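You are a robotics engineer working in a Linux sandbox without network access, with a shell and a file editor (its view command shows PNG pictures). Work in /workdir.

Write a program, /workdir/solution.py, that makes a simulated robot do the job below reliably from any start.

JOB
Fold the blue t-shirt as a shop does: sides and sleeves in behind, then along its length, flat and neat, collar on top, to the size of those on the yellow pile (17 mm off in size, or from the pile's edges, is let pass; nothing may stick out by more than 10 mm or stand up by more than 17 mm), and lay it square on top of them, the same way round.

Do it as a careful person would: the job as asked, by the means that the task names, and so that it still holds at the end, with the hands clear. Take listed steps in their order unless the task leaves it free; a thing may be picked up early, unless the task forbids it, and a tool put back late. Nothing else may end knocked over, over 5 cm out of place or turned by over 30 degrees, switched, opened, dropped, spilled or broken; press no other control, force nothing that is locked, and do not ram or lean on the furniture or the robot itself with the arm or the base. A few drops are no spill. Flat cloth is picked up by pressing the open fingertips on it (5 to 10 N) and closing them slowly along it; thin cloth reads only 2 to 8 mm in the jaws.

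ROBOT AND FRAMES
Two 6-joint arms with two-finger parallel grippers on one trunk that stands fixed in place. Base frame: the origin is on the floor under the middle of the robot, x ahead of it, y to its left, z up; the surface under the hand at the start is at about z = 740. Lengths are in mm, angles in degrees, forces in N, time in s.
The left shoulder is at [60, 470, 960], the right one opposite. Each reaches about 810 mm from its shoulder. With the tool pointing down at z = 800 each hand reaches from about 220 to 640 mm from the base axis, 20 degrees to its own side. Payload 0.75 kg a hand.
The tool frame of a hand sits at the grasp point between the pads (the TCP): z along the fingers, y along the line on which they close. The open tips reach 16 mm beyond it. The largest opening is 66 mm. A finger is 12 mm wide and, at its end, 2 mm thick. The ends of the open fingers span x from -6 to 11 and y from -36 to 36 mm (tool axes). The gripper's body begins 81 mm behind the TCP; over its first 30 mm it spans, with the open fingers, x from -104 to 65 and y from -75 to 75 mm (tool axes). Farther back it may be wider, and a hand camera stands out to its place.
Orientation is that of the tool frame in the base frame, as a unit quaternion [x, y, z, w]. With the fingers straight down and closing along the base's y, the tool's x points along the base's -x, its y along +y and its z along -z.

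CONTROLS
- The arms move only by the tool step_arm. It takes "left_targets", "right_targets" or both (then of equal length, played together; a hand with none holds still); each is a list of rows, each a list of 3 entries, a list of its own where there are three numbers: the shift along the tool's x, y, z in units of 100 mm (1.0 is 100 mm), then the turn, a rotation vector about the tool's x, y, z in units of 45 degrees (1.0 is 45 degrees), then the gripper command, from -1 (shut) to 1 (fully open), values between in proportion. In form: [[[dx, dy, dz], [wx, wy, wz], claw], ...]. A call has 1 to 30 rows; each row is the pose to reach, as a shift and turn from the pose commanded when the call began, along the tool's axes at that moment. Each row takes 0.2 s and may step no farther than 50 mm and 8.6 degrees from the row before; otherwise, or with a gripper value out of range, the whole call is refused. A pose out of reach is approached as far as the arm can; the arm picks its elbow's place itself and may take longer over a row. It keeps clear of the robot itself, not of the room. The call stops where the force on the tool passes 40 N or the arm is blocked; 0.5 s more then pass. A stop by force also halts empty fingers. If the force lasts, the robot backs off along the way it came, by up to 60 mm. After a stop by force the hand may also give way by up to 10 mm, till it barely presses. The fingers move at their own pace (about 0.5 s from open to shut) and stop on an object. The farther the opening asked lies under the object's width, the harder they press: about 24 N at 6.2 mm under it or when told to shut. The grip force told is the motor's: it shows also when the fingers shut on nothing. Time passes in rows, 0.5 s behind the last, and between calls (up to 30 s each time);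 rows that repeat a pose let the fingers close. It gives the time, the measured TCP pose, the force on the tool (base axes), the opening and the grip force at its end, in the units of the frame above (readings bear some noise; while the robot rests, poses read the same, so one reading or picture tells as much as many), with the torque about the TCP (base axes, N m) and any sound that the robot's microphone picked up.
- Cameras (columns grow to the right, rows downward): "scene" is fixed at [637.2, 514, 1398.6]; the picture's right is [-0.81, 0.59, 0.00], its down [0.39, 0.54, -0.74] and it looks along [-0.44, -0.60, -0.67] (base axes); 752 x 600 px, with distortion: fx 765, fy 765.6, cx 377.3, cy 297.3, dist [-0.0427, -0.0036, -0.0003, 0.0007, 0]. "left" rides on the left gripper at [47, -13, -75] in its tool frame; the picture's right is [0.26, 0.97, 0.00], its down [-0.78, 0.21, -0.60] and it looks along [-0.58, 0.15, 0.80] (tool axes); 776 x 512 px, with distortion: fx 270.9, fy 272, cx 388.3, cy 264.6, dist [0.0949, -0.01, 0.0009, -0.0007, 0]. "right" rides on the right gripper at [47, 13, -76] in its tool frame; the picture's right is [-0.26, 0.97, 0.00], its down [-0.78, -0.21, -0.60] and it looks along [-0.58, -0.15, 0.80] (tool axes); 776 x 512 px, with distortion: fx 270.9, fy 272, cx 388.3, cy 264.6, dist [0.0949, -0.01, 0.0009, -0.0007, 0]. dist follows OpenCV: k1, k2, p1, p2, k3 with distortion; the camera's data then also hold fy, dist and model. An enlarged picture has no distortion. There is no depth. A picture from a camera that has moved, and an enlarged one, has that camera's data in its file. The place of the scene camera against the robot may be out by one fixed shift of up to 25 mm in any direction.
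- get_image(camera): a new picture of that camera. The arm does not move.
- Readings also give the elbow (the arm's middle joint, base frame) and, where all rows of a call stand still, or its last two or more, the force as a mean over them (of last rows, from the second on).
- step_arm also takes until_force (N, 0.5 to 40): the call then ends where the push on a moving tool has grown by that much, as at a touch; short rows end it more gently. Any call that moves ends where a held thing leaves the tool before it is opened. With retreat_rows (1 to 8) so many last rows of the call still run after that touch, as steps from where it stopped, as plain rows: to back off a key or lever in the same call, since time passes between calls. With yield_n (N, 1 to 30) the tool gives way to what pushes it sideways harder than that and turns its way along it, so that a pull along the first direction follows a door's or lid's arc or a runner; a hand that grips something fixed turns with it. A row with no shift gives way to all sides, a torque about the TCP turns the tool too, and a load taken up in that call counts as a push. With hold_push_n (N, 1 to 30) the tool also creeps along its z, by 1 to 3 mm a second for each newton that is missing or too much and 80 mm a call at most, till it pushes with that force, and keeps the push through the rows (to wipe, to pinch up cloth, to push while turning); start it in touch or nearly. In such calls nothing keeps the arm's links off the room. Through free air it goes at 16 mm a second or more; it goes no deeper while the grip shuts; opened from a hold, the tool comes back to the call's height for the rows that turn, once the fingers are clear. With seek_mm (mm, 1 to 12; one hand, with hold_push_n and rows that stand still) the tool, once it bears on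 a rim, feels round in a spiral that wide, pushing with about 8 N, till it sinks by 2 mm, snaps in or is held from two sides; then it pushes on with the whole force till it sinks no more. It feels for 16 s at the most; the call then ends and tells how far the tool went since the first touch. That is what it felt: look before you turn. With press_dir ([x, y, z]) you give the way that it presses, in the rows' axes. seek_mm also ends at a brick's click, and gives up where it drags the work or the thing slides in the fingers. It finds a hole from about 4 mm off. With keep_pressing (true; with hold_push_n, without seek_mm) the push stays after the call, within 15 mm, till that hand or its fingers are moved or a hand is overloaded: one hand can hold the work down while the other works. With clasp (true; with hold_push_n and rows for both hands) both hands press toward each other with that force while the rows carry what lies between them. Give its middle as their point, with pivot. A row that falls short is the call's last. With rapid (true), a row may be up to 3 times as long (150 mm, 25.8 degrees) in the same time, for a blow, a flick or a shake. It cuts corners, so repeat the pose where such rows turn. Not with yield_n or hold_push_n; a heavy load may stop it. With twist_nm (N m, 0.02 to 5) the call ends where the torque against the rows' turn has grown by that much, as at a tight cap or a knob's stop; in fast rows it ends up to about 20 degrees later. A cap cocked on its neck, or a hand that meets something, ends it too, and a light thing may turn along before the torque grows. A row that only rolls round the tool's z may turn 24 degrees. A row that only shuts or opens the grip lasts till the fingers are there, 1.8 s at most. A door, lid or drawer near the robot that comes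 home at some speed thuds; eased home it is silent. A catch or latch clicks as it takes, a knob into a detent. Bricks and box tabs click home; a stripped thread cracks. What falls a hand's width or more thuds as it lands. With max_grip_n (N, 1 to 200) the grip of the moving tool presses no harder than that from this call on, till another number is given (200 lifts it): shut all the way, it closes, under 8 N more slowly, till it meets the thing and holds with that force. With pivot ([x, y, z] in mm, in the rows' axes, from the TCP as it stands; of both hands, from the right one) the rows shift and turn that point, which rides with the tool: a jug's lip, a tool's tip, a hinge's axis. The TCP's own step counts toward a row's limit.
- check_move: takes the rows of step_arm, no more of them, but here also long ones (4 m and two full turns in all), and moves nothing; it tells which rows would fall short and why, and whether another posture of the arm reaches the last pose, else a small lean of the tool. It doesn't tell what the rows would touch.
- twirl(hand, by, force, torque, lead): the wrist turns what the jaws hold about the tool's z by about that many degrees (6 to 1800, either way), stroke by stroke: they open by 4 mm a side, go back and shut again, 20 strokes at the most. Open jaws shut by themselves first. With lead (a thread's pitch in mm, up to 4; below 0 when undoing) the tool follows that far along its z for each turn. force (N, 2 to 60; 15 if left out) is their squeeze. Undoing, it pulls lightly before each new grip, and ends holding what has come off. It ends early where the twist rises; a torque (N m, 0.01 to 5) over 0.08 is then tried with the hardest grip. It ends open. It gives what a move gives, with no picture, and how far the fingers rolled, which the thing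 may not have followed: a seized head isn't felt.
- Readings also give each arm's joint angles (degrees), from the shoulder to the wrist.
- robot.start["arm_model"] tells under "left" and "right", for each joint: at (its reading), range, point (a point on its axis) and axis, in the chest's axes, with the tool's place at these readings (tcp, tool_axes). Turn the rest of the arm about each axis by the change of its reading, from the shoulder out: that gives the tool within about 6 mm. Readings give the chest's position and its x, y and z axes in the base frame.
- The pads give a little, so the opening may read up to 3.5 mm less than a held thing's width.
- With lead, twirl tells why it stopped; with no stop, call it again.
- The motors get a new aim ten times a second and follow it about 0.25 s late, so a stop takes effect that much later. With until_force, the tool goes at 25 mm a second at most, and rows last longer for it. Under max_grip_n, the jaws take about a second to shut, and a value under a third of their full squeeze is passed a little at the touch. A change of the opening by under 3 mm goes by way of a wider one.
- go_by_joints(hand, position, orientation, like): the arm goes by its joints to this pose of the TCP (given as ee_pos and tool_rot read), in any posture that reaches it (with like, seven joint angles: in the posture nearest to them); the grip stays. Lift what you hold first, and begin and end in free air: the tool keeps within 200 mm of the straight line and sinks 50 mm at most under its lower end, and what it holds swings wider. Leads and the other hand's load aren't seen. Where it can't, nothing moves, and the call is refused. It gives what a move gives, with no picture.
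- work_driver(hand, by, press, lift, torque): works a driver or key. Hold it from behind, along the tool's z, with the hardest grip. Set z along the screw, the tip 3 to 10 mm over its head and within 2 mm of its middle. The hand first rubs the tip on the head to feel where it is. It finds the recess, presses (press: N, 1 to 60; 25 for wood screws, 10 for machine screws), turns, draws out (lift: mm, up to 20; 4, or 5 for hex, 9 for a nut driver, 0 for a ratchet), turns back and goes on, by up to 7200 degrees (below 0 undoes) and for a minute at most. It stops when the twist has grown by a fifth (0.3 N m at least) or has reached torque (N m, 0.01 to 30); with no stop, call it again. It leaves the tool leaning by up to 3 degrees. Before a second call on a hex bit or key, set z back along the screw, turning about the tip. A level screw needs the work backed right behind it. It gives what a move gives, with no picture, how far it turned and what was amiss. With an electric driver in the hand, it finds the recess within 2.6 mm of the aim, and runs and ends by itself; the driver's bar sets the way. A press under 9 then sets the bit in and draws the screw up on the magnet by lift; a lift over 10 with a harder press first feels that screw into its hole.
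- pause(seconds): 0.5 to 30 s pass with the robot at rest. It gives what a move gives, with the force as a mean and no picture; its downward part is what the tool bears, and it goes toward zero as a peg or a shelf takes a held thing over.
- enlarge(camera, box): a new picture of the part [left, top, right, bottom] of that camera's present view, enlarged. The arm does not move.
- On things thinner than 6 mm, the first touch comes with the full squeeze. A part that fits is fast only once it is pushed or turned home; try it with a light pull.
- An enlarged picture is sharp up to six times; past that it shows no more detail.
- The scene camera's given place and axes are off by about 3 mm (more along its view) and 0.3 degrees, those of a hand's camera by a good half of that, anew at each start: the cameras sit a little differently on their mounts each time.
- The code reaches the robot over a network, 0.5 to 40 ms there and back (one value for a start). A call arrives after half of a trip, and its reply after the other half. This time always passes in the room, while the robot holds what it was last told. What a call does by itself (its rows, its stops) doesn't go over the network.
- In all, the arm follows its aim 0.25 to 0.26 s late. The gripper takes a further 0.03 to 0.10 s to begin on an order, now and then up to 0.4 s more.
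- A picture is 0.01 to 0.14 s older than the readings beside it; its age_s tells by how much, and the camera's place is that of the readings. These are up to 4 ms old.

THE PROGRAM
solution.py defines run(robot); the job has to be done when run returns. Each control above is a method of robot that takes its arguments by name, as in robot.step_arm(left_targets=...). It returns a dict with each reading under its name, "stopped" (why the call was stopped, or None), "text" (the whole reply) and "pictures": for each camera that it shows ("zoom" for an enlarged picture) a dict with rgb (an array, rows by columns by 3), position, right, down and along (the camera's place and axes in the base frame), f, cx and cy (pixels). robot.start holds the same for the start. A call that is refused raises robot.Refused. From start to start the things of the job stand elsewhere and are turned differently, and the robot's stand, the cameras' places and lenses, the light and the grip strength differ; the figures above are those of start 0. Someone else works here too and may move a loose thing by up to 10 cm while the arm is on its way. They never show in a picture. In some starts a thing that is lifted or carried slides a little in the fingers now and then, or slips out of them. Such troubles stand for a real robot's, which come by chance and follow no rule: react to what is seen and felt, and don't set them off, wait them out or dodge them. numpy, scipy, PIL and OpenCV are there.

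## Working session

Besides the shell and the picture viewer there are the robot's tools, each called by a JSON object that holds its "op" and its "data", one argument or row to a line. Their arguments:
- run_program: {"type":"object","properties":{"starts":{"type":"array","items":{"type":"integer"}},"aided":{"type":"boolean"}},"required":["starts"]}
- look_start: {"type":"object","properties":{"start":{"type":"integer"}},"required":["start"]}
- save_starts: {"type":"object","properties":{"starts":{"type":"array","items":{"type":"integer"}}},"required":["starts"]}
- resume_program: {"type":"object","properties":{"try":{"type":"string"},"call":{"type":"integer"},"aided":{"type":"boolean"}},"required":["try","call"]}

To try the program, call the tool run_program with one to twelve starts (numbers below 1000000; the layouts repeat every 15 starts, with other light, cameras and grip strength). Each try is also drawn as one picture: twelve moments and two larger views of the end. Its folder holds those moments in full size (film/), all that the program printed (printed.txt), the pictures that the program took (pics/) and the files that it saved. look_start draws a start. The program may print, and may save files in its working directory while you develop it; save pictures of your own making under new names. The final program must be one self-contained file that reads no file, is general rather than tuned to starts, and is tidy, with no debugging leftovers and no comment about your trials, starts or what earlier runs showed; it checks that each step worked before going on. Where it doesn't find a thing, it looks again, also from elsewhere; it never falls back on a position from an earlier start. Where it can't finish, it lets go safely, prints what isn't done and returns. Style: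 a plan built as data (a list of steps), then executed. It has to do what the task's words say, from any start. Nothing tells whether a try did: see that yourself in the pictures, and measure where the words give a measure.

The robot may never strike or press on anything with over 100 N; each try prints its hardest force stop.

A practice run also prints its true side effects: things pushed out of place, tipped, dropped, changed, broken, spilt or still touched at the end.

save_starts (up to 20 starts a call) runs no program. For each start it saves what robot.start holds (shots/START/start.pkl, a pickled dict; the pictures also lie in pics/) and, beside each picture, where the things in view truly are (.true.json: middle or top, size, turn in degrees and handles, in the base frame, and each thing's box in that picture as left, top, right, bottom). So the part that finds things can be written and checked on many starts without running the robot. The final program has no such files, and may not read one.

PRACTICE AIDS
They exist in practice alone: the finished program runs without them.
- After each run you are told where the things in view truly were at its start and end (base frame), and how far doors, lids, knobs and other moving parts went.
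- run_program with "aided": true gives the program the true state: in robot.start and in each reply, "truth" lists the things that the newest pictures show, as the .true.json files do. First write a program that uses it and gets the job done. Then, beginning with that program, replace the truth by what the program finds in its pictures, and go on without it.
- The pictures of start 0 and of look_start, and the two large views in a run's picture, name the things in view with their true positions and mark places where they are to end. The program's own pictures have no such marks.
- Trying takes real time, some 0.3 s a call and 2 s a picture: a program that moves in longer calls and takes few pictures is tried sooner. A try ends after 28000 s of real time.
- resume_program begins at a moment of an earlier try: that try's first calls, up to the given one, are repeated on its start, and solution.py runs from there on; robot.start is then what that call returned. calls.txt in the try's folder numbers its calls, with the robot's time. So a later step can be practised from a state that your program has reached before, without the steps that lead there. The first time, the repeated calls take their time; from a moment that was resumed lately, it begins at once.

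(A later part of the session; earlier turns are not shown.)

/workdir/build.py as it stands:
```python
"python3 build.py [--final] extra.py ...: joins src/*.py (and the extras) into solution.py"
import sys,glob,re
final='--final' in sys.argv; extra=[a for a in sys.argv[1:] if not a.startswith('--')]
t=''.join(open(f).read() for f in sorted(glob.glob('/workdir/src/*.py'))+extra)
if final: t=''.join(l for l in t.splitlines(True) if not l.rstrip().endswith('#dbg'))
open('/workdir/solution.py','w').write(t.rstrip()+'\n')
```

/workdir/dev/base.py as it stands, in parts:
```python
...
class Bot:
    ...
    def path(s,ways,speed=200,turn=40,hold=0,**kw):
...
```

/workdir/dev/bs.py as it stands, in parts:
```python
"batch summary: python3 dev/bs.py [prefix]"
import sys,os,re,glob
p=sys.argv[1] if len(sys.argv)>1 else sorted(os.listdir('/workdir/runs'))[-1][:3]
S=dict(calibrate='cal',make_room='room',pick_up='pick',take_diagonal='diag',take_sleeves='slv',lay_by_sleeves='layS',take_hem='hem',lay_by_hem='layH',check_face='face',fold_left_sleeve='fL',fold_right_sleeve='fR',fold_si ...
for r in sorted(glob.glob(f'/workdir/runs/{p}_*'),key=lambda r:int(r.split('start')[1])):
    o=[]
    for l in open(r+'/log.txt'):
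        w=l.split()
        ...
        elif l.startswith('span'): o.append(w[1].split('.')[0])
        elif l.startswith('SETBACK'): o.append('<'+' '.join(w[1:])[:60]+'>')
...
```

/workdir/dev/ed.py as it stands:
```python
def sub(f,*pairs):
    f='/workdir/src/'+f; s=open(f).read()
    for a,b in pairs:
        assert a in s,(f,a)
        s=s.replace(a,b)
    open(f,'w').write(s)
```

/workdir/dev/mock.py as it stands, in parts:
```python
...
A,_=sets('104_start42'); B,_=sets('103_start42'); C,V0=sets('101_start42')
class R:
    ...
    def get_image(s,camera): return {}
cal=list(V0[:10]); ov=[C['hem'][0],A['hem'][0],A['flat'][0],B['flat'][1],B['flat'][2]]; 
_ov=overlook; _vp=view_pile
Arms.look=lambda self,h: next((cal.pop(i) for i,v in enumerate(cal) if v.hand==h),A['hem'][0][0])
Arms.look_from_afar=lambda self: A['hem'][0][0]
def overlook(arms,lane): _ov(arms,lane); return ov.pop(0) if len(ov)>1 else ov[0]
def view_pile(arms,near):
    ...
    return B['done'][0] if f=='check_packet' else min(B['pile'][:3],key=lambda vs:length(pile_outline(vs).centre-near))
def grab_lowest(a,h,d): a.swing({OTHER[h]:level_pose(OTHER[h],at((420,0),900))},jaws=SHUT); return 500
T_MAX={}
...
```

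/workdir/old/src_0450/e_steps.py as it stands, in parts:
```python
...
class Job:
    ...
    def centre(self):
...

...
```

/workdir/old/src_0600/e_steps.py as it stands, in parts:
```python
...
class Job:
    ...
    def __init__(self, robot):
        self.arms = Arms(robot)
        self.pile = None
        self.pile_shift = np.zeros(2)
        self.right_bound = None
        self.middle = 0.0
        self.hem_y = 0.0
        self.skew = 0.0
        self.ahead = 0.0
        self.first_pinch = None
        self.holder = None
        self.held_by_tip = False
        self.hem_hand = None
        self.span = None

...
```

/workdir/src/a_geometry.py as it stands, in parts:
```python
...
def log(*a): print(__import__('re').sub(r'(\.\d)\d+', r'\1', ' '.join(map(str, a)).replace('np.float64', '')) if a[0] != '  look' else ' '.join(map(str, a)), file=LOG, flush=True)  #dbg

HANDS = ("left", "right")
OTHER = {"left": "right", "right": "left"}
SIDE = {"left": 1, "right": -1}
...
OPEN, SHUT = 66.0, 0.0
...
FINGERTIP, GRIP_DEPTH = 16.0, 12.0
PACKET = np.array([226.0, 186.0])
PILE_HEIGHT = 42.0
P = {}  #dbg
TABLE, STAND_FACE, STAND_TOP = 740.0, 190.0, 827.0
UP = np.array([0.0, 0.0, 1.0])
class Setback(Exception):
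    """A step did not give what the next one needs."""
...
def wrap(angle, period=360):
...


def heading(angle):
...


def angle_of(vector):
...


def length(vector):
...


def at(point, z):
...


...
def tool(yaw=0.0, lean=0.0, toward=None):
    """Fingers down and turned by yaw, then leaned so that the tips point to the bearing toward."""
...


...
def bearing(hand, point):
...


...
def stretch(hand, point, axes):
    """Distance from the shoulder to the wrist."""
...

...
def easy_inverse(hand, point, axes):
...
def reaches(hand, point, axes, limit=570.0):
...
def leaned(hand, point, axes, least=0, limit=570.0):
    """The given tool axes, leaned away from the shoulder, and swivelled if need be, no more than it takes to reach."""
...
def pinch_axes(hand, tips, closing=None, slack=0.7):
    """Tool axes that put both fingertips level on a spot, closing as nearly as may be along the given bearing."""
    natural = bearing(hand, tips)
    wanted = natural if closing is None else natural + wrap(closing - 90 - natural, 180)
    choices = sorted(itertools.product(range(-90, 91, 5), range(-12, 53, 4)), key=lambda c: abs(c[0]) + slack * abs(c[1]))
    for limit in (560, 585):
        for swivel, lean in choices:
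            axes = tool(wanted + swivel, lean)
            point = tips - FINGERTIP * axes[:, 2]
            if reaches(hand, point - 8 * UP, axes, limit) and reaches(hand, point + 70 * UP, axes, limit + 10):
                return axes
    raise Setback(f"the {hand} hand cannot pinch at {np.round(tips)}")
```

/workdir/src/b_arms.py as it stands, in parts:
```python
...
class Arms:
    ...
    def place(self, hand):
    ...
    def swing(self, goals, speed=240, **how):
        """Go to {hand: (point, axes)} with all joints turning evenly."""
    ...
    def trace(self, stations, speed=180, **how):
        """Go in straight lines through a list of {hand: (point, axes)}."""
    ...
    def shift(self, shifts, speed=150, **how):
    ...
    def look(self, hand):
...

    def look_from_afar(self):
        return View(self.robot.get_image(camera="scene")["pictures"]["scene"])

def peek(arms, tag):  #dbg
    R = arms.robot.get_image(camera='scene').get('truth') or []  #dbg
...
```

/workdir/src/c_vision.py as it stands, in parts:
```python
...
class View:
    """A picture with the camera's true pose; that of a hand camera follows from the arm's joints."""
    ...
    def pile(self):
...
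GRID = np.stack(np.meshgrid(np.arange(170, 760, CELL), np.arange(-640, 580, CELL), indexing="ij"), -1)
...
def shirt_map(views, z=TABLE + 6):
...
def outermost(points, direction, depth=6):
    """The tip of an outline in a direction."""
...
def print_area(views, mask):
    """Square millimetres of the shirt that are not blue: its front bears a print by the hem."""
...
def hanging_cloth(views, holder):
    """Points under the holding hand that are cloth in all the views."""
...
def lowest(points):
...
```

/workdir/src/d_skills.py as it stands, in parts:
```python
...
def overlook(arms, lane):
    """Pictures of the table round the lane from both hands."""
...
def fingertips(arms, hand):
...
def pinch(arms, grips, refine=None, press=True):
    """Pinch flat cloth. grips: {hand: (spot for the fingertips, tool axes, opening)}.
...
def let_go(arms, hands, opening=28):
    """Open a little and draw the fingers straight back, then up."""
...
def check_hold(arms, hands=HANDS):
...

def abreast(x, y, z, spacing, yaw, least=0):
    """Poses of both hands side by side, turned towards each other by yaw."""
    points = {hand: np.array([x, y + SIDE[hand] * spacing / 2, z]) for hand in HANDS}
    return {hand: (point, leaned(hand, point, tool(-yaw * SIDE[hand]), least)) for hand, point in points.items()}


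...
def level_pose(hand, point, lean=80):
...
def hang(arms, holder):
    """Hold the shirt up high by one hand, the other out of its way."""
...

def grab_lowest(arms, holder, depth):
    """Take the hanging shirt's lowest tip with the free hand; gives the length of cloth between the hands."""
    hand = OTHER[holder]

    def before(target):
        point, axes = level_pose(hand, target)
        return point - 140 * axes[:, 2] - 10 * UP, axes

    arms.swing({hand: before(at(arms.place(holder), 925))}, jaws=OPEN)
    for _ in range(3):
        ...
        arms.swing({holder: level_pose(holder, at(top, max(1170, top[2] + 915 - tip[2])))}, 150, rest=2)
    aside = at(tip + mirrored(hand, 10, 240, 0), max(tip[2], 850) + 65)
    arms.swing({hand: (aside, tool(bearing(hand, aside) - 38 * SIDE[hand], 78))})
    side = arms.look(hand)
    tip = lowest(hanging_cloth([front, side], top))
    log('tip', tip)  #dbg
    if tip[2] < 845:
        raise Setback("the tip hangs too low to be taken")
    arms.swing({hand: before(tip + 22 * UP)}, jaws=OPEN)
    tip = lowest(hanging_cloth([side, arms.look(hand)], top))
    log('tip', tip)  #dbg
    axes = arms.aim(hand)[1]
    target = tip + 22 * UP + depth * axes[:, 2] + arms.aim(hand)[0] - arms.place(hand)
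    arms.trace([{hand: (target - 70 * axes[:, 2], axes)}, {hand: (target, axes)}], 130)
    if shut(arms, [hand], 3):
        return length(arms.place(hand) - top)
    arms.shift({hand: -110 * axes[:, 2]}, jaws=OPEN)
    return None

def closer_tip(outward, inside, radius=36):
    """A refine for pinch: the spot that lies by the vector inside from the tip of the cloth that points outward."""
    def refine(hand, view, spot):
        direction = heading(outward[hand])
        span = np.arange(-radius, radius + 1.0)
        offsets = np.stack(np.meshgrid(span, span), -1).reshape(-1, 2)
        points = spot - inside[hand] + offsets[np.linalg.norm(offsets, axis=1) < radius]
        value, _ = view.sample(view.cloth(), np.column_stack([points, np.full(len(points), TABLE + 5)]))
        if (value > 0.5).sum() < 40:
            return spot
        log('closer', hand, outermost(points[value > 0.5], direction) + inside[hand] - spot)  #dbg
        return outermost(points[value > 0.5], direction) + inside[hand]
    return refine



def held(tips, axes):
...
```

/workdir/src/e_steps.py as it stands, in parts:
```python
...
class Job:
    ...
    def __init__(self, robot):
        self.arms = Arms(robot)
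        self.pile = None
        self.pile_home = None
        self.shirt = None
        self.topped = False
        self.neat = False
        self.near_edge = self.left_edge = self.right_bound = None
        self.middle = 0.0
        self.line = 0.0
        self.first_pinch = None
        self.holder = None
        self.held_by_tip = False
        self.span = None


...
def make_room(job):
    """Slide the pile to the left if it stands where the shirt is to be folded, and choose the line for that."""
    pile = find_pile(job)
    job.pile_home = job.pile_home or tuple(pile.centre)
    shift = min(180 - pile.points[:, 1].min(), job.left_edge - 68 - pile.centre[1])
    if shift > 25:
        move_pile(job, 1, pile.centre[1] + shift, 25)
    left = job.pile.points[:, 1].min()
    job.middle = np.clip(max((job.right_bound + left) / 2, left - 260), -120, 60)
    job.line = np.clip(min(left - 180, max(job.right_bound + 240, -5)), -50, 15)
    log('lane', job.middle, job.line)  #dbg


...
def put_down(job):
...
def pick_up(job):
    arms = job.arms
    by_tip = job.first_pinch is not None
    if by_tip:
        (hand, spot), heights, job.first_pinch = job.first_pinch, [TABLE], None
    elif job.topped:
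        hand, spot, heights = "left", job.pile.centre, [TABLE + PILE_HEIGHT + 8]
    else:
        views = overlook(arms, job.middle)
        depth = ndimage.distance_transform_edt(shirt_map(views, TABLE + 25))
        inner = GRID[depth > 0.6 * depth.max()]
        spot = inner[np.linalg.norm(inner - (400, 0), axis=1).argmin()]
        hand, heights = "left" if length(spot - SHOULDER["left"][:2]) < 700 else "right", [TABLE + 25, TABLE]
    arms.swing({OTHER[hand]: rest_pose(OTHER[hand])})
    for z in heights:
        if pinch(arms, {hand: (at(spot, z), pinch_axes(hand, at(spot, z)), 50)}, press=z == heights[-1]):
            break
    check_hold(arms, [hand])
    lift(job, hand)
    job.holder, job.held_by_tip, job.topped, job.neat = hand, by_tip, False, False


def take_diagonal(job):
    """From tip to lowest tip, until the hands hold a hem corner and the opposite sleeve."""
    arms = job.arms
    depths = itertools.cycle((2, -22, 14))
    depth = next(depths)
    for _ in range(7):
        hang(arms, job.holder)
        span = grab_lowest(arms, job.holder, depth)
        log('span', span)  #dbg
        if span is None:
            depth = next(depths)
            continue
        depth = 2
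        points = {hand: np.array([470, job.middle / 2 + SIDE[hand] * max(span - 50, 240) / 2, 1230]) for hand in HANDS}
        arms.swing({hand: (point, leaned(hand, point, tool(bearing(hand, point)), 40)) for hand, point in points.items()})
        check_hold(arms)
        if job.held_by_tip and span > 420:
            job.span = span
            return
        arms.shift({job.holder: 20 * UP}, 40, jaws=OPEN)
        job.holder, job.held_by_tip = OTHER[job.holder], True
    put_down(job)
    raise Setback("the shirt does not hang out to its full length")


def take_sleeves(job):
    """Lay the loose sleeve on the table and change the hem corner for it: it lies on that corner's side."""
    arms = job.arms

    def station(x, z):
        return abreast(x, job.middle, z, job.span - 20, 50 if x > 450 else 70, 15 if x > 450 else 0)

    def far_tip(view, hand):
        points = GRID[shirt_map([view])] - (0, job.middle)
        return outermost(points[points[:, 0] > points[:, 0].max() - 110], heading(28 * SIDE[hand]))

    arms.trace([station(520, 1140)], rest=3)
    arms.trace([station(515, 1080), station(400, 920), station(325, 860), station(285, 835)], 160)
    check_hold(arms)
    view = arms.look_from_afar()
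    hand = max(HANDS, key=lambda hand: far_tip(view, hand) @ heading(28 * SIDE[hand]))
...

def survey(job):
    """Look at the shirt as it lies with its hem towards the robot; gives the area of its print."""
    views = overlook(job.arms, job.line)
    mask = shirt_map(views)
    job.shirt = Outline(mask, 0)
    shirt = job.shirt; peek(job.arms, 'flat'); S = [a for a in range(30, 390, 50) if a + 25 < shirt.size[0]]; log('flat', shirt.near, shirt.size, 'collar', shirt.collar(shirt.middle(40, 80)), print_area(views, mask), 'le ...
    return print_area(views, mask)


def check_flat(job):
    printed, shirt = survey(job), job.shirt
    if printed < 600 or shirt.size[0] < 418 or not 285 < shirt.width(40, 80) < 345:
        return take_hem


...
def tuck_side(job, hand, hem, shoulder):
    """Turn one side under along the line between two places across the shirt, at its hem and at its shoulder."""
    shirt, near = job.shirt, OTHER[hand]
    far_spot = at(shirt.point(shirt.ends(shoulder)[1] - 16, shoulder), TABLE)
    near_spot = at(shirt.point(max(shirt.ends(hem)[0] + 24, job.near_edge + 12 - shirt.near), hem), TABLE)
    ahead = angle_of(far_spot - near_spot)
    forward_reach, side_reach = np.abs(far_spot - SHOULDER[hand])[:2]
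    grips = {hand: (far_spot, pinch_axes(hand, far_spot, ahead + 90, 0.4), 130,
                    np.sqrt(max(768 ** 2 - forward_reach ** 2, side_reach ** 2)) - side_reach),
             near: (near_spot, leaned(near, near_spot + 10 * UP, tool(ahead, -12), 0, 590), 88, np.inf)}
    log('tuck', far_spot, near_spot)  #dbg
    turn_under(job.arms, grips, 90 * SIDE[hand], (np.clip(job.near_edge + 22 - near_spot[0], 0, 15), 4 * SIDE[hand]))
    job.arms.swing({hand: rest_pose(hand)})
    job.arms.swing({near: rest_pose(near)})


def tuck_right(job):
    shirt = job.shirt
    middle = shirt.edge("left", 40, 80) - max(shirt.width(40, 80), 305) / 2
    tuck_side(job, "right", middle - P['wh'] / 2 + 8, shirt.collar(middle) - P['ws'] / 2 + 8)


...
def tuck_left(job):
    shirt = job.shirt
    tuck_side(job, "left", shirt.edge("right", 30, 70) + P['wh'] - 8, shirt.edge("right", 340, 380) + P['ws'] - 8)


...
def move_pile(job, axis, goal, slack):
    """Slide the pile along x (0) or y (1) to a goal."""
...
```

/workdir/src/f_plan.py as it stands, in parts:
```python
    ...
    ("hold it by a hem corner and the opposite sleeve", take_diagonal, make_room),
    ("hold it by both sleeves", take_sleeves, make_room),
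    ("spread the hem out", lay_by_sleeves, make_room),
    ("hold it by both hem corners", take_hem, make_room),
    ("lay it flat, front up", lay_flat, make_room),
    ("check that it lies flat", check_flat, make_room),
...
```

```bash
cd /workdir; cp -r src old/src_1130; cat > /tmp/e1.py <<'EOF'
import sys; sys.path.insert(0,'dev')
from ed import sub
sub('b_arms.py',('''
    def look_from_afar(self):
        return View(self.robot.get_image(camera="scene")["pictures"]["scene"])
''',''))
sub('d_skills.py',
('''def abreast(x, y, z, spacing, yaw, least=0):
    """Poses of both hands side by side, turned towards each other by yaw."""
    points = {hand: np.array([x, y + SIDE[hand] * spacing / 2, z]) for hand in HANDS}
    return {hand: (point, leaned(hand, point, tool(-yaw * SIDE[hand]), least)) for hand, point in points.items()}
''','''def abreast(x, y, z, spacing, yaws, least=0, turn=0):
    """Poses of both hands side by side with the given (left, right) yaws; turn swings the pair round."""
    points = {hand: at((x, y) + SIDE[hand] * spacing / 2 * heading(90 + turn), z) for hand in HANDS}
    return {hand: (points[hand], leaned(hand, points[hand], tool(yaw + turn), least)) for hand, yaw in zip(HANDS, yaws)}
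'''),
('def grab_lowest(arms, holder, depth):','def grab_lowest(arms, holder, swivel, depth):'),
('''    def before(target):
        point, axes = level_pose(hand, target)
        return point - 140 * axes[:, 2] - 10 * UP, axes

    arms.swing({hand: before(at(arms.place(holder), 925))}, jaws=OPEN)''','''    def before(target, swivel):
        axes = tool(bearing(hand, target) + SIDE[hand] * swivel, 80)
        return target - 140 * axes[:, 2] - 10 * UP, axes

    arms.swing({hand: before(at(arms.place(holder), 925), 0)}, jaws=OPEN)'''),
('''    arms.swing({hand: before(tip + 22 * UP)}, jaws=OPEN)
    tip = lowest(hanging_cloth([side, arms.look(hand)], top))''','''    arms.swing({hand: before(tip + 22 * UP, swivel)}, jaws=OPEN)
    tip = lowest(hanging_cloth([side if swivel > -20 else front, arms.look(hand)], top))'''),
)
s=open('src/e_steps.py').read()
a=s.index('def take_diagonal'); b=s.index('def survey(job)')
s=s[:a]+'''def take_diagonal(job):
    """From tip to lowest tip, until the hands hold a hem corner and the opposite sleeve."""
    arms, misses = job.arms, 0
    for _ in range(8):
        hang(arms, job.holder)
        span = grab_lowest(arms, job.holder, *GRABS[misses % len(GRABS)])
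        log('span', span)  #dbg
        misses = 0 if span else misses + 1
        if span is None:
            continue
        points = {hand: np.array([470, job.middle / 2 + SIDE[hand] * max(span - 50, 240) / 2, 1230]) for hand in HANDS}
        arms.swing({hand: (point, leaned(hand, point, tool(bearing(hand, point)), 40)) for hand, point in points.items()})
        check_hold(arms)
        if job.held_by_tip and span > 420:
            job.span = span
            return
        arms.shift({job.holder: 20 * UP}, 40, jaws=OPEN)
        job.holder, job.held_by_tip = OTHER[job.holder], True
    put_down(job)
    raise Setback("the shirt does not hang out to its full length")


def lay_by_diagonal(job):
    """Draw the shirt out on the table, so that its loose sleeve lies far out."""
    arms, lane = job.arms, np.clip(job.pile.centre[1] - 375, -120, job.middle)

    def station(x, z):
        return abreast(x, lane, z, job.span - 20, (-50, 50) if x > 450 else (-70, 70), 15 if x > 450 else 0)

    arms.trace([station(520, 1140)], rest=3)
    arms.trace([station(515, 1080), station(400, 920), station(325, 850), station(268, 800)], 160)
    check_hold(arms)
    let_go(arms, HANDS)


def take_sleeves(job):
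    """Pinch both sleeves: the loose one points to the side of the hem corner, the other lies near by on the other side."""
    arms = job.arms
    points = GRID[shirt_map(overlook(arms, job.middle))]
    far = points[points[:, 0] > points[:, 0].min() + 130]
    if len(far) < 400:
        raise Setback("the loose sleeve is not drawn out")
    reach = {hand: ((far - far.mean(0)) @ heading(28 * SIDE[hand])).max() for hand in HANDS}
    hem_side = max(HANDS, key=reach.get)
    tips = {hand: outermost(points, heading((28 if hand == hem_side else 125) * SIDE[hand])) for hand in HANDS}
    peek(arms, 'diag'); log('sleeves', hem_side, reach, tips)  #dbg
    grips = {}
    for hand, tip in tips.items():
        outward = angle_of(tip - points[np.linalg.norm(points - tip, axis=1) < 50].mean(0))
        spot = at(np.maximum(tip - 14 * heading(outward), (job.near_edge + 28, -np.inf)), TABLE)
        grips[hand] = spot, pinch_axes(hand, spot, outward, 1.5), 44
    if not pinch(arms, grips):
        let_go(arms, HANDS)
        return take_sleeves
    arms.shift({hand: 80 * UP for hand in HANDS})


def lay_by_sleeves(job):
    """Spread the hem out near the robot."""
    arms = job.arms

    def station(x, z, spacing=400):
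        return abreast(x, job.middle, z, spacing, (-50, 50) if x > 440 else (-70, 70), 15 if x > 440 else 0)

    arms.trace([station(360, 1120), station(240, 1150)], rest=4)
    peek(arms, 'sleeves')  #dbg
    check_hold(arms)
    arms.trace([station(335, 1075), station(455, 985), station(555, 905, 380)], 160)
    check_hold(arms)
    let_go(arms, HANDS)
    job.ahead = 0


def take_hem(job):
    """Pinch both hem corners, and note which face lies up."""
    arms = job.arms
    views = overlook(arms, job.middle)
    mask = shirt_map(views)
    along = GRID[mask] @ heading(job.ahead)
    points = GRID[mask][along < along.min() + (70 if job.ahead else 110)]
    corners = {hand: outermost(points, heading(job.ahead + 140 * SIDE[hand])) for hand in HANDS}
    across = corners["left"] - corners["right"]
    ahead = angle_of(across) - 90
    peek(arms, 'spread'); log('hem', corners, length(across), ahead, 'print', print_area(views, mask))  #dbg
    if not 265 < length(across) < 340 or abs(wrap(ahead - job.ahead)) > 30:
        raise Setback("the hem does not lie spread out")
    job.front_up = job.ahead != 0 or print_area(views, mask) > 150
    inside = {hand: 16 * heading(ahead) - 13 * heading(ahead + 90 * SIDE[hand]) for hand in HANDS}
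    refine = closer_tip({hand: ahead + 135 * SIDE[hand] for hand in HANDS}, inside, job.near_edge + 20)
    spots = {hand: at(np.maximum(corners[hand] + inside[hand], (job.near_edge + 20, -np.inf)), TABLE) for hand in HANDS}
    if not pinch(arms, {hand: (spots[hand], pinch_axes(hand, spots[hand], ahead, 0.3), 30) for hand in HANDS}, refine):
        let_go(arms, HANDS)
        return take_hem
    log('widths', [arms.reading[h + '_width'] for h in HANDS])  #dbg
    job.span = length(fingertips(arms, "left") - fingertips(arms, "right"))
    arms.shift({hand: 70 * UP for hand in HANDS})


def turn_over(job):
    """If the back lay up, lay the shirt down sideways with its front up, so that the hands can change corners."""
    if job.front_up:
        return None
    arms, far = job.arms, max(job.right_bound + 60, -160)

    def station(x, y, z, turn=90):
        return abreast(x, y, z, job.span + 5, (-85, 85 - turn / 4), turn=turn)

    arms.trace([station(380, job.middle, 1020, 10), station(430, far / 2, 1235, 50), station(420, far, 1225)], rest=4)
    check_hold(arms)
    arms.trace([station(420, far + 10, 1150), station(415, far + 50, 1000), station(412, -50, 885),
                station(410, 10, 815), station(408, 50, 780)], 150)
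    check_hold(arms)
    let_go(arms, HANDS)
    job.ahead = -90
    return take_hem


def lay_flat(job):
    """Let the collar touch down far away and draw the shirt flat towards the robot, front up."""
    arms, yaws = job.arms, (85 if job.ahead else -85, 85)
    on = np.clip(job.near_edge - 222, 0, 35)

    def station(x, z, turn=0):
        return abreast(x + on, job.line, z, job.span + P['hs'], yaws, turn=turn)

    arms.trace([station(380, 1020, job.ahead / 2), station(480, 1240), station(630, 1230)], rest=4)
    peek(arms, 'hang')  #dbg
    arms.trace([station(x, z) for x, z in P['lay']], 140)
    check_hold(arms)
    let_go(arms, HANDS)
    job.ahead = 0


'''+s[b:]
open('src/e_steps.py','w').write(s)
sub('e_steps.py',
('        self.first_pinch = None\n','        self.ahead = 0\n        self.front_up = False\n'),
('''    by_tip = job.first_pinch is not None
    if by_tip:
        (hand, spot), heights, job.first_pinch = job.first_pinch, [TABLE], None
    elif job.topped:''','    if job.topped:'),
('= hand, by_tip, False, False','= hand, False, False, False'),
('job.left_edge - 68 - pile.centre[1])\n    if shift > 25:\n        move_pile(job, 1, pile.centre[1] + shift, 25)','job.left_edge - 58 - pile.centre[1])\n    if shift > 20:\n        move_pile(job, 1, pile.centre[1] + shift, 18)'),
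('-5)), -50, 15)','-5)), -22, 10)'),
('if printed < 600 or shirt.size[0] < 418','if printed < 300 or shirt.size[0] < 412'),
("near: (near_spot, leaned(near, near_spot + 10 * UP, tool(ahead, -12), 0, 590), 88, np.inf)}","near: (near_spot, near_axes(near, near_spot, ahead), P['nd'], np.inf)}"),
("middle - P['wh'] / 2 + 8","middle - P['wh'] / 2 - 3"),
("+ P['wh'] - 8,","+ P['wh'] + 5,"),
)
sub('d_skills.py',('def closer_tip(outward, inside, radius=36):','def closer_tip(outward, inside, nearest, radius=36):'),
('        return outermost(points[value > 0.5], direction) + inside[hand]','        return np.maximum(outermost(points[value > 0.5], direction) + inside[hand], (nearest, -np.inf))'))
sub('a_geometry.py',('PILE_HEIGHT = 42.0\n','PILE_HEIGHT = 42.0\nGRABS = ((0, 6), (-40, 12), (25, 12), (-20, -12), (0, 26))\n'),
('''    raise Setback(f"the {hand} hand cannot pinch at {np.round(tips)}")
''','''    raise Setback(f"the {hand} hand cannot pinch at {np.round(tips)}")


def near_axes(hand, tips, ahead):
    """Tool axes for a pinch across the table's near edge: level fingertips, the gripper leaning away from the stand."""
    for swivel, lean in itertools.product(range(0, 66, 5), (-12, -18)):
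        axes = tool(ahead + SIDE[hand] * swivel, lean)
        if reaches(hand, tips - FINGERTIP * axes[:, 2], axes, 592):
            return axes
    return pinch_axes(hand, tips)
'''))
sub('f_plan.py',('''    ("hold it by both sleeves", take_sleeves, make_room),''','''    ("lay the loose sleeve out", lay_by_diagonal, make_room),
    ("hold it by both sleeves", take_sleeves, make_room),'''),
('''    ("lay it flat, front up", lay_flat, make_room),''','''    ("turn its front up", turn_over, make_room),
    ("lay it flat", lay_flat, make_room),'''))
EOF
python3 /tmp/e1.py; cat > dev/p.py <<'EOF'
P.update(lay=[(625,1147),(546,1112),(406,997),(284,877),(224,786)])
P.update(wh=174, ws=172, wmax=215, hs=10, nd=76)
P.update(L1=225, end=-196, redo=0)
EOF
cat > /tmp/t1.py <<'EOF'
import sys; sys.path.insert(0,'/workdir/dev')
from lib import *
exec(open('/workdir/dev/p.py').read())
def show(n,S):
    print(n,*[f"{h[0]} {p.round()} lean {np.degrees(np.arccos(-a[2,2])):.0f} q {easy_inverse(h,p,a).round()} st {stretch(h,p,a):.0f} |" for h,(p,a) in S.items()])
for far in (-160,):
  for x,y,z,turn in [(380,-120,1020,10),(430,far/2,1235,50),(420,far,1225,90),(420, far + 10, 1150,90), (415, far + 50, 1000,90), (412, -50, 885,90),(410, 10, 815,90),(408, 50, 780,90)]:
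    show('to',abreast(x,y,z,290,(-85,85-turn/4),turn=turn))
for h,s in (('left',(540,35)),('right',(270,35))):
    a=pinch_axes(h,at(s,740),-90,.3); show('pinch',{h:held(at(s,740),a)}); print(angle_of(-a[:,0]))
for on,line in((0,10),(35,-22)):
  for x,z,t in [(380,1020,-45),(480,1240,0),(630,1230,0)]+[(x,z,0) for x,z in P['lay']]: show('lf',abreast(x+on,line,z,290,(85,85),turn=t))
for h,s in (('left',(222,-114)),('left',(222,-95)),('left',(268,-114)),('right',(222,102)),('right',(222,70))):
    a=near_axes(h,at(s,740),0); show('near',{h:held(at(s,740),a)}); print(angle_of(-a[:,0]))
for h in HANDS:
  for sw,d in GRABS:
    t=np.array([440,-20*SIDE[h],880.]); a=tool(bearing(h,t)+SIDE[h]*sw,80); p=t-140*a[:,2]-10*UP; show('grab %d %s'%(sw,reaches(h,p,a)),{h:(p,a)})
EOF
python3 /tmp/t1.py
```

```text
to l [ 355.   23. 1020.] lean 8 q [-57.  32.  51.   0.  89.  18.] st 570 | r [ 405. -263. 1020.] lean 0 q [ 31.   9.  87.   0.  85. -62.] st 479 |
to l [ 319.   13. 1235.] lean 44 q [-60.  12.  51.  -0.  73. -25.] st 570 | r [ 541. -173. 1235.] lean 52 q [ 32.  15.  51.  -0.  62. -91.] st 570 |
to l [ 275. -160. 1225.] lean 70 q [-71.  28.  43.   0.  39. -76.] st 583 | r [ 565. -160. 1225.] lean 54 q [  32.   19.   47.   -0.   59. -121.] st 576 |
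to l [ 275. -150. 1150.] lean 56 q [-71.  29.  47.   0.  47. -76.] st 576 | r [ 565. -150. 1150.] lean 44 q [  32.   22.   52.    0.   61. -120.] st 568 |
to l [ 270. -110. 1000.] lean 28 q [-70.  36.  53.   0.  63. -75.] st 566 | r [ 560. -110. 1000.] lean 28 q [  36.   35.   53.    0.   63. -117.] st 565 |
to l [267. -50. 885.] lean 2 q [-68.  45.  53.  -0.  80. -73.] st 567 | r [557. -50. 885.] lean 28 q [  40.   48.   53.   -0.   51. -112.] st 566 |
to l [265.  10. 815.] lean 0 q [-66.  40.  78.   0.  63. -71.] st 507 | r [555.  10. 815.] lean 38 q [  44.   57.   53.    0.   32. -108.] st 567 |
to l [263.  50. 780.] lean 0 q [-64.  37.  90.   0.  52. -69.] st 467 | r [553.  50. 780.] lean 48 q [  47.   64.   51.   -0.   17. -106.] st 570 |
pinch l [530.  35. 752.] lean 40 q [-52.  61.  58.  47.  44. -82.] st 556 |
-0.0
pinch r [270.  35. 756.] lean 0 q [67. 54. 62.  0. 64. 67.] st 547 |
-0.0
lf l [ 483.  113. 1020.] lean 14 q [-40.  31.  53.   0.  81. -80.] st 565 | r [ 277.  -93. 1020.] lean 0 q [60. 15. 78.  0. 87. 20.] st 507 |
lf l [ 480.  155. 1240.] lean 46 q [ -37.   10.   53.    0.   71. -122.] st 566 | r [ 480. -135. 1240.] lean 48 q [ 39.  12.  52.  -0.  68. -46.] st 568 |
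lf l [ 630.  155. 1230.] lean 68 q [ -29.   25.   45.   -0.   41. -114.] st 580 | r [ 630. -135. 1230.] lean 70 q [ 30.  27.  44.  -0.  39. -55.] st 582 |
lf l [ 625.  155. 1147.] lean 54 q [ -29.   28.   49.    0.   49. -114.] st 573 | r [ 625. -135. 1147.] lean 56 q [ 31.  29.  48.   0.  47. -54.] st 575 |
lf l [ 546.  155. 1112.] lean 34 q [ -33.   24.   54.   -0.   69. -118.] st 565 | r [ 546. -135. 1112.] lean 36 q [ 35.  25.  52.  -0.  67. -50.] st 567 |
lf l [406. 155. 997.] lean 0 q [ -42.   22.   71.    0.   86. -127.] st 524 | r [ 406. -135.  997.] lean 0 q [ 44.  25.  67.   0.  88. -41.] st 537 |
lf l [284. 155. 877.] lean 0 q [ -55.   14.  108.    0.   58. -140.] st 404 | r [ 284. -135.  877.] lean 0 q [ 56.  17. 104.   0.  59. -29.] st 420 |
lf l [224. 155. 786.] lean 0 q [ -62.   21.  119.    0.   39. -147.] st 356 | r [ 224. -135.  786.] lean 0 q [ 64.  24. 115.   0.  41. -21.] st 374 |
lf l [ 518.   81. 1020.] lean 26 q [-40.  33.  53.  -0.  68. -80.] st 566 | r [ 312. -125. 1020.] lean 0 q [54. 14. 80.  0. 87. 14.] st 501 |
lf l [ 515.  123. 1240.] lean 54 q [ -37.   15.   50.   -0.   60. -122.] st 571 | r [ 515. -167. 1240.] lean 48 q [ 34.  14.  49.  -0.  69. -51.] st 574 |
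lf l [ 665.  123. 1230.] lean 78 q [ -30.   34.   37.   -0.   31. -115.] st 591 | r [ 665. -167. 1230.] lean 72 q [ 27.  31.  38.   0.  39. -58.] st 589 |
lf l [ 660.  123. 1147.] lean 64 q [ -30.   35.   43.   -0.   38. -115.] st 582 | r [ 660. -167. 1147.] lean 60 q [ 27.  31.  48.   0.  42. -58.] st 576 |
lf l [ 581.  123. 1112.] lean 44 q [ -34.   28.   51.   -0.   57. -119.] st 570 | r [ 581. -167. 1112.] lean 40 q [ 30.  25.  54.  -0.  61. -55.] st 564 |
lf l [441. 123. 997.] lean 0 q [ -42.   34.   53.    0.   94. -127.] st 567 | r [ 441. -167.  997.] lean 0 q [ 38.  26.  65.   0.  89. -47.] st 541 |
lf l [319. 123. 877.] lean 0 q [ -53.   22.   96.    0.   62. -138.] st 448 | r [ 319. -167.  877.] lean 0 q [ 49.  16. 105.   0.  59. -36.] st 415 |
lf l [259. 123. 786.] lean 0 q [ -60.   27.  108.    0.   44. -145.] st 401 | r [ 259. -167.  786.] lean 0 q [ 57.  22. 118.   0.  40. -28.] st 363 |
near l [ 226. -111.  755.] lean 18 q [-68.  66.  40. -19.  71. -98.] st 587 |
35.0
near l [225. -94. 756.] lean 12 q [-70.  67.  37. -12.  77. -82.] st 590 |
14.999999999999998
near l [ 271. -110.  755.] lean 18 q [ -65.   67.   38.  -18.   68. -109.] st 589 |
50.0
near r [225. 101. 756.] lean 12 q [70. 66. 38. 12. 75. 92.] st 589 |
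-25.0
near r [225.  70. 756.] lean 12 q [69. 62. 46. 12. 76. 66.] st 578 |
-0.0
grab 0 True l [356.  89. 894.] lean 80 q [-52.  24. 135.   0. -59.   0.] st 287 |
grab -40 False l [445. 118. 894.] lean 80 q [-22.  38. 103.  81. -70. -40.] st 424 |
grab 25 True l [317.  43. 894.] lean 80 q [-76.  30. 121. -57. -62.  25.] st 348 |
grab -20 True l [398. 111. 894.] lean 80 q [-32.  28. 126.  47. -61. -19.] st 328 |
grab 0 True l [356.  89. 894.] lean 80 q [-52.  24. 135.   0. -59.   0.] st 287 |
grab 0 True r [356. -89. 894.] lean 80 q [ 52.  24. 135.   0. -59.   0.] st 287 |
grab -40 False r [ 445. -118.  894.] lean 80 q [ 22.  38. 103. -81. -70.  40.] st 424 |
grab 25 True r [317. -43. 894.] lean 80 q [ 76.  30. 121.  57. -62. -25.] st 348 |
grab -20 True r [ 398. -111.  894.] lean 80 q [ 32.  28. 126. -47. -61.  19.] st 328 |
grab 0 True r [356. -89. 894.] lean 80 q [ 52.  24. 135.   0. -59.   0.] st 287 |
```

```bash
cd /workdir; python3 - <<'EOF'
import sys; sys.path.insert(0,'dev')
from ed import sub
sub('a_geometry.py',('(-40, 12)','(-36, 12)'))
sub('e_steps.py',('station(408, 50, 780)','station(408, 50, 788)'))
s=open('dev/mock.py').read()
s=s.replace("ov=[C['hem'][0],A['hem'][0],A['flat'][0]","ov=[A['hem'][0],A['hem'][0],A['hem'][0],A['flat'][0]").replace("def grab_lowest(a,h,d)","def grab_lowest(a,h,s,d)").replace("Arms.look_from_afar=lambda self: A['hem'][0][0]\n","""_pa=print_area; _k=[0]
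def print_area(v,m):
    _k[0]+=1; return 0 if _k[0]<=2 else _pa(v,m)
_sm=shirt_map
def shirt_map(v,z=746):
    f=sys._getframe(1)
    if f.f_code.co_name=='take_hem' and f.f_locals['job'].ahead: return (abs(GRID[...,0]-408)<150)&(abs(GRID[...,1]+80)<130)
    if f.f_code.co_name=='take_sleeves': return (abs(GRID[...,1]+80)<250-(GRID[...,0]-250)*.75)&(GRID[...,0]>250)&(GRID[...,0]<560)
    return _sm(v,z)
""")
open('dev/mock.py','w').write(s)
EOF
cat > dev/x3.py <<'EOF'
SETBACKS = 4
T_MAX = dict(pick_up=200, take_diagonal=240, take_hem=400, tuck_right=440, tuck_left=470)
EOF
sed -i "s/S=dict(/S=dict(lay_by_diagonal='layD',turn_over='turn',/" dev/bs.py
python3 build.py dev/p.py dev/x3.py; python3 dev/mock.py 2>&1 | cut -c1-170 | tail -60
```

```text
sleeves left {'left': (105.6), 'right': (105.6)} {'left': array([558. , -62.1]), 'right': array([ 251.3, -327.5])}
pinch miss {'left': array([-0., -0.,  4.]), 'right': array([-0., -0.,  4.])}
===== lay_by_sleeves call 103 t 216.4
===== take_hem call 107 t 227.8
hem {'left': array([175.6,  53.9]), 'right': array([194.7, -79.3])} 134.5 8.1 print 588.0
SETBACK the hem does not lie spread out
===== make_room call 113 t 237.0
pile (array([405.6, 309.2]), 7.2, array([221.4, 180. ]))
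lane -3.0 10.0
===== pick_up call 115 t 239.4
pinch miss {'left': array([-0., -0.,  4.])}
===== take_diagonal call 124 t 254.7
span 500
span 500
===== lay_by_diagonal call 131 t 274.0
===== take_sleeves call 135 t 283.0
sleeves left {'left': (105.6), 'right': (105.6)} {'left': array([558. , -62.1]), 'right': array([ 251.3, -327.5])}
pinch miss {'left': array([-0., -0.,  4.]), 'right': array([-0., -0.,  4.])}
===== lay_by_sleeves call 143 t 296.4
===== take_hem call 147 t 307.8
hem {'left': array([175.6,  53.9]), 'right': array([194.7, -79.3])} 134.5 8.1 print 588.0
SETBACK the hem does not lie spread out
===== make_room call 153 t 317.0
pile (array([405.6, 309.2]), 7.2, array([221.4, 180. ]))
lane -3.0 10.0
===== pick_up call 155 t 319.4
pinch miss {'left': array([-0., -0.,  4.])}
===== take_diagonal call 164 t 334.7
span 500
span 500
===== lay_by_diagonal call 171 t 354.0
===== take_sleeves call 175 t 363.0
sleeves left {'left': (105.6), 'right': (105.6)} {'left': array([558. , -62.1]), 'right': array([ 251.3, -327.5])}
pinch miss {'left': array([-0., -0.,  4.]), 'right': array([-0., -0.,  4.])}
===== lay_by_sleeves call 183 t 376.4
===== take_hem call 187 t 387.8
hem {'left': array([175.6,  53.9]), 'right': array([194.7, -79.3])} 134.5 8.1 print 588.0
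SETBACK the hem does not lie spread out
===== make_room call 193 t 397.0
pile (array([405.6, 309.2]), 7.2, array([221.4, 180. ]))
lane -3.0 10.0
===== pick_up call 195 t 399.4
pinch miss {'left': array([-0., -0.,  4.])}
===== take_diagonal call 204 t 414.7
span 500
span 500
===== lay_by_diagonal call 211 t 434.0
===== take_sleeves call 215 t 443.0
sleeves left {'left': (105.6), 'right': (105.6)} {'left': array([558. , -62.1]), 'right': array([ 251.3, -327.5])}
pinch miss {'left': array([-0., -0.,  4.]), 'right': array([-0., -0.,  4.])}
===== lay_by_sleeves call 223 t 456.4
===== take_hem call 227 t 467.8
hem {'left': array([175.6,  53.9]), 'right': array([194.7, -79.3])} 134.5 8.1 print 588.0
SETBACK the hem does not lie spread out
Could not hold it by both hem corners: the hem does not lie spread out.
Could not hold it by both hem corners: the hem does not lie spread out.
Could not hold it by both hem corners: the hem does not lie spread out.
Could not hold it by both hem corners: the hem does not lie spread out.
Could not hold it by both hem corners: the hem does not lie spread out.
471.49999999999955 229
```

```bash
cd /workdir; sed -i "s/ov=\[A\['hem'\]\[0\],A\['hem'\]\[0\],A\['hem'\]\[0\],/ov=[A['flat'][0],A['flat'][0],A['flat'][0],/" dev/mock.py; python3 dev/mock.py 2>&1 | cut -c1-150 | grep -v "^pinch\|^pile" | head -60
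```

```text
===== calibrate call 0 t 0.0
zero {'left': array([-0.8, -0. , -0. ,  6.5,  0.2,  2.4]), 'right': array([-0.1,  0.2,  0.2,  0.6,  1.6,  0.5])} bound -222.0 206.0 476.0 [405.6 309.2
===== make_room call 7 t 12.9
lane -3.0 10.0
===== pick_up call 9 t 18.3
===== take_diagonal call 18 t 34.8
span 500
span 500
===== lay_by_diagonal call 25 t 54.1
===== take_sleeves call 29 t 63.1
sleeves left {'left': (105.6), 'right': (105.6)} {'left': array([558. , -62.1]), 'right': array([ 251.3, -327.5])}
===== lay_by_sleeves call 37 t 76.5
===== take_hem call 41 t 87.9
hem {'left': array([184.3, 144.7]), 'right': array([ 203.9, -166.2])} 311.5 3.6 print 0
widths [5, 5]
===== turn_over call 49 t 100.7
===== take_hem call 53 t 114.1
hem {'left': array([555.4,  48.5]), 'right': array([260.6,  48.5])} 294.8 -90.0 print 0.0
closer left [25. 25.]
widths [5, 5]
===== turn_over call 61 t 129.5
===== lay_flat call 61 t 129.5
===== check_flat call 65 t 143.5
flat 179.0 [424. 290.] collar 12.0 932.0 left [131, 144, 152, 160, 176, 191, 169, 97] right [-87, -80, -74, -66, -58, -51, -44, -38]
===== take_hem call 67 t 148.9
hem {'left': array([175.6,  53.9]), 'right': array([194.7, -79.3])} 134.5 8.1 print 588.0
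SETBACK the hem does not lie spread out
===== make_room call 73 t 157.4
lane -3.0 10.0
===== pick_up call 75 t 159.8
===== take_diagonal call 84 t 175.1
span 500
span 500
===== lay_by_diagonal call 91 t 194.4
===== take_sleeves call 95 t 203.4
sleeves left {'left': (105.6), 'right': (105.6)} {'left': array([558. , -62.1]), 'right': array([ 251.3, -327.5])}
===== lay_by_sleeves call 103 t 216.8
===== take_hem call 107 t 228.2
hem {'left': array([175.6,  53.9]), 'right': array([194.7, -79.3])} 134.5 8.1 print 588.0
SETBACK the hem does not lie spread out
===== make_room call 113 t 237.4
lane -3.0 10.0
===== pick_up call 115 t 239.8
===== take_diagonal call 124 t 255.1
span 500
span 500
===== lay_by_diagonal call 131 t 274.4
===== take_sleeves call 135 t 283.4
sleeves left {'left': (105.6), 'right': (105.6)} {'left': array([558. , -62.1]), 'right': array([ 251.3, -327.5])}
===== lay_by_sleeves call 143 t 296.8
===== take_hem call 147 t 308.2
hem {'left': array([175.6,  53.9]), 'right': array([194.7, -79.3])} 134.5 8.1 print 588.0
SETBACK the hem does not lie spread out
===== make_room call 153 t 317.4
lane -3.0 10.0
===== pick_up call 155 t 319.8
===== take_diagonal call 164 t 335.1
span 500
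span 500
===== lay_by_diagonal call 171 t 354.4
```

```bash
cd /workdir; sed -i "s/ov=\[A\['flat'\]\[0\],/ov=[A['flat'][0],A['flat'][0],/" dev/mock.py; python3 dev/mock.py 2>&1 | cut -c1-150 | grep -v "^pinch\|^pile" | sed -n 1,60p | tail -36
```

```text
hem {'left': array([184.3, 144.7]), 'right': array([ 203.9, -166.2])} 311.5 3.6 print 0
widths [5, 5]
===== turn_over call 49 t 100.7
===== take_hem call 53 t 114.1
hem {'left': array([555.4,  48.5]), 'right': array([260.6,  48.5])} 294.8 -90.0 print 0.0
closer left [25. 25.]
widths [5, 5]
===== turn_over call 61 t 129.5
===== lay_flat call 61 t 129.5
===== check_flat call 65 t 143.5
flat 181.0 [434. 396.] collar -19.9 1056.0 left [148, 147, 146, 146, 144, 166, 178, 133] right [-170, -172, -172, -174, -174, -216, -206, -155]
===== tuck_right call 67 t 148.9
tuck [580. -98. 740.] [ 218. -103.  740.]
widths [5, 5]
===== check_right call 79 t 172.6
flat 179.0 [424. 290.] collar 12.0 932.0 left [131, 144, 152, 160, 176, 191, 169, 97] right [-87, -80, -74, -66, -58, -51, -44, -38]
===== tuck_left call 81 t 175.8
tuck [536. 124. 740.] [218.  95. 740.]
widths [5, 5]
===== check_strip call 93 t 199.2
flat 173.0 [434. 210.] collar -61.9 588.0 left [56, 67, 80, 90, 96, 104, 114, 120] right [-86, -72, -65, -58, -51, -43, -38, -30]
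===== draw_pile_near call 95 t 202.4
pushed left [-0.2 -0.  -1. ] 66.0 [489.1 309.2 753. ] [489.1 309.2]
pushed left [ 0.  -0.5 -0.9] 66.0 [363.  317.2 752.9] [363.1 317. ]
===== lay_on_pile call 114 t 241.7
widths [5, 5]
half 43.4 9.5
widths [5, 5]
===== check_packet call 128 t 276.5
done [-37.1   9. ] [222. 190.] far,left,near,right [-42.1   8.   34.1 -10. ] widths [144, 158, 166, 180, 186]
===== put_pile_back call 130 t 279.7
pushed left [ 0.   0.5 -0.9] 66.0 [363.1 213.2 753. ] [363.1 213.2]
pushed left [ 0.  0. -1.] 66.0 [289.6 309.2 753. ] [289.6 309.2]
===== end call 146 t 312.5
Not done: the folded shirt lies on the pile, but does not match its edges.
312.59999999999974 146
```

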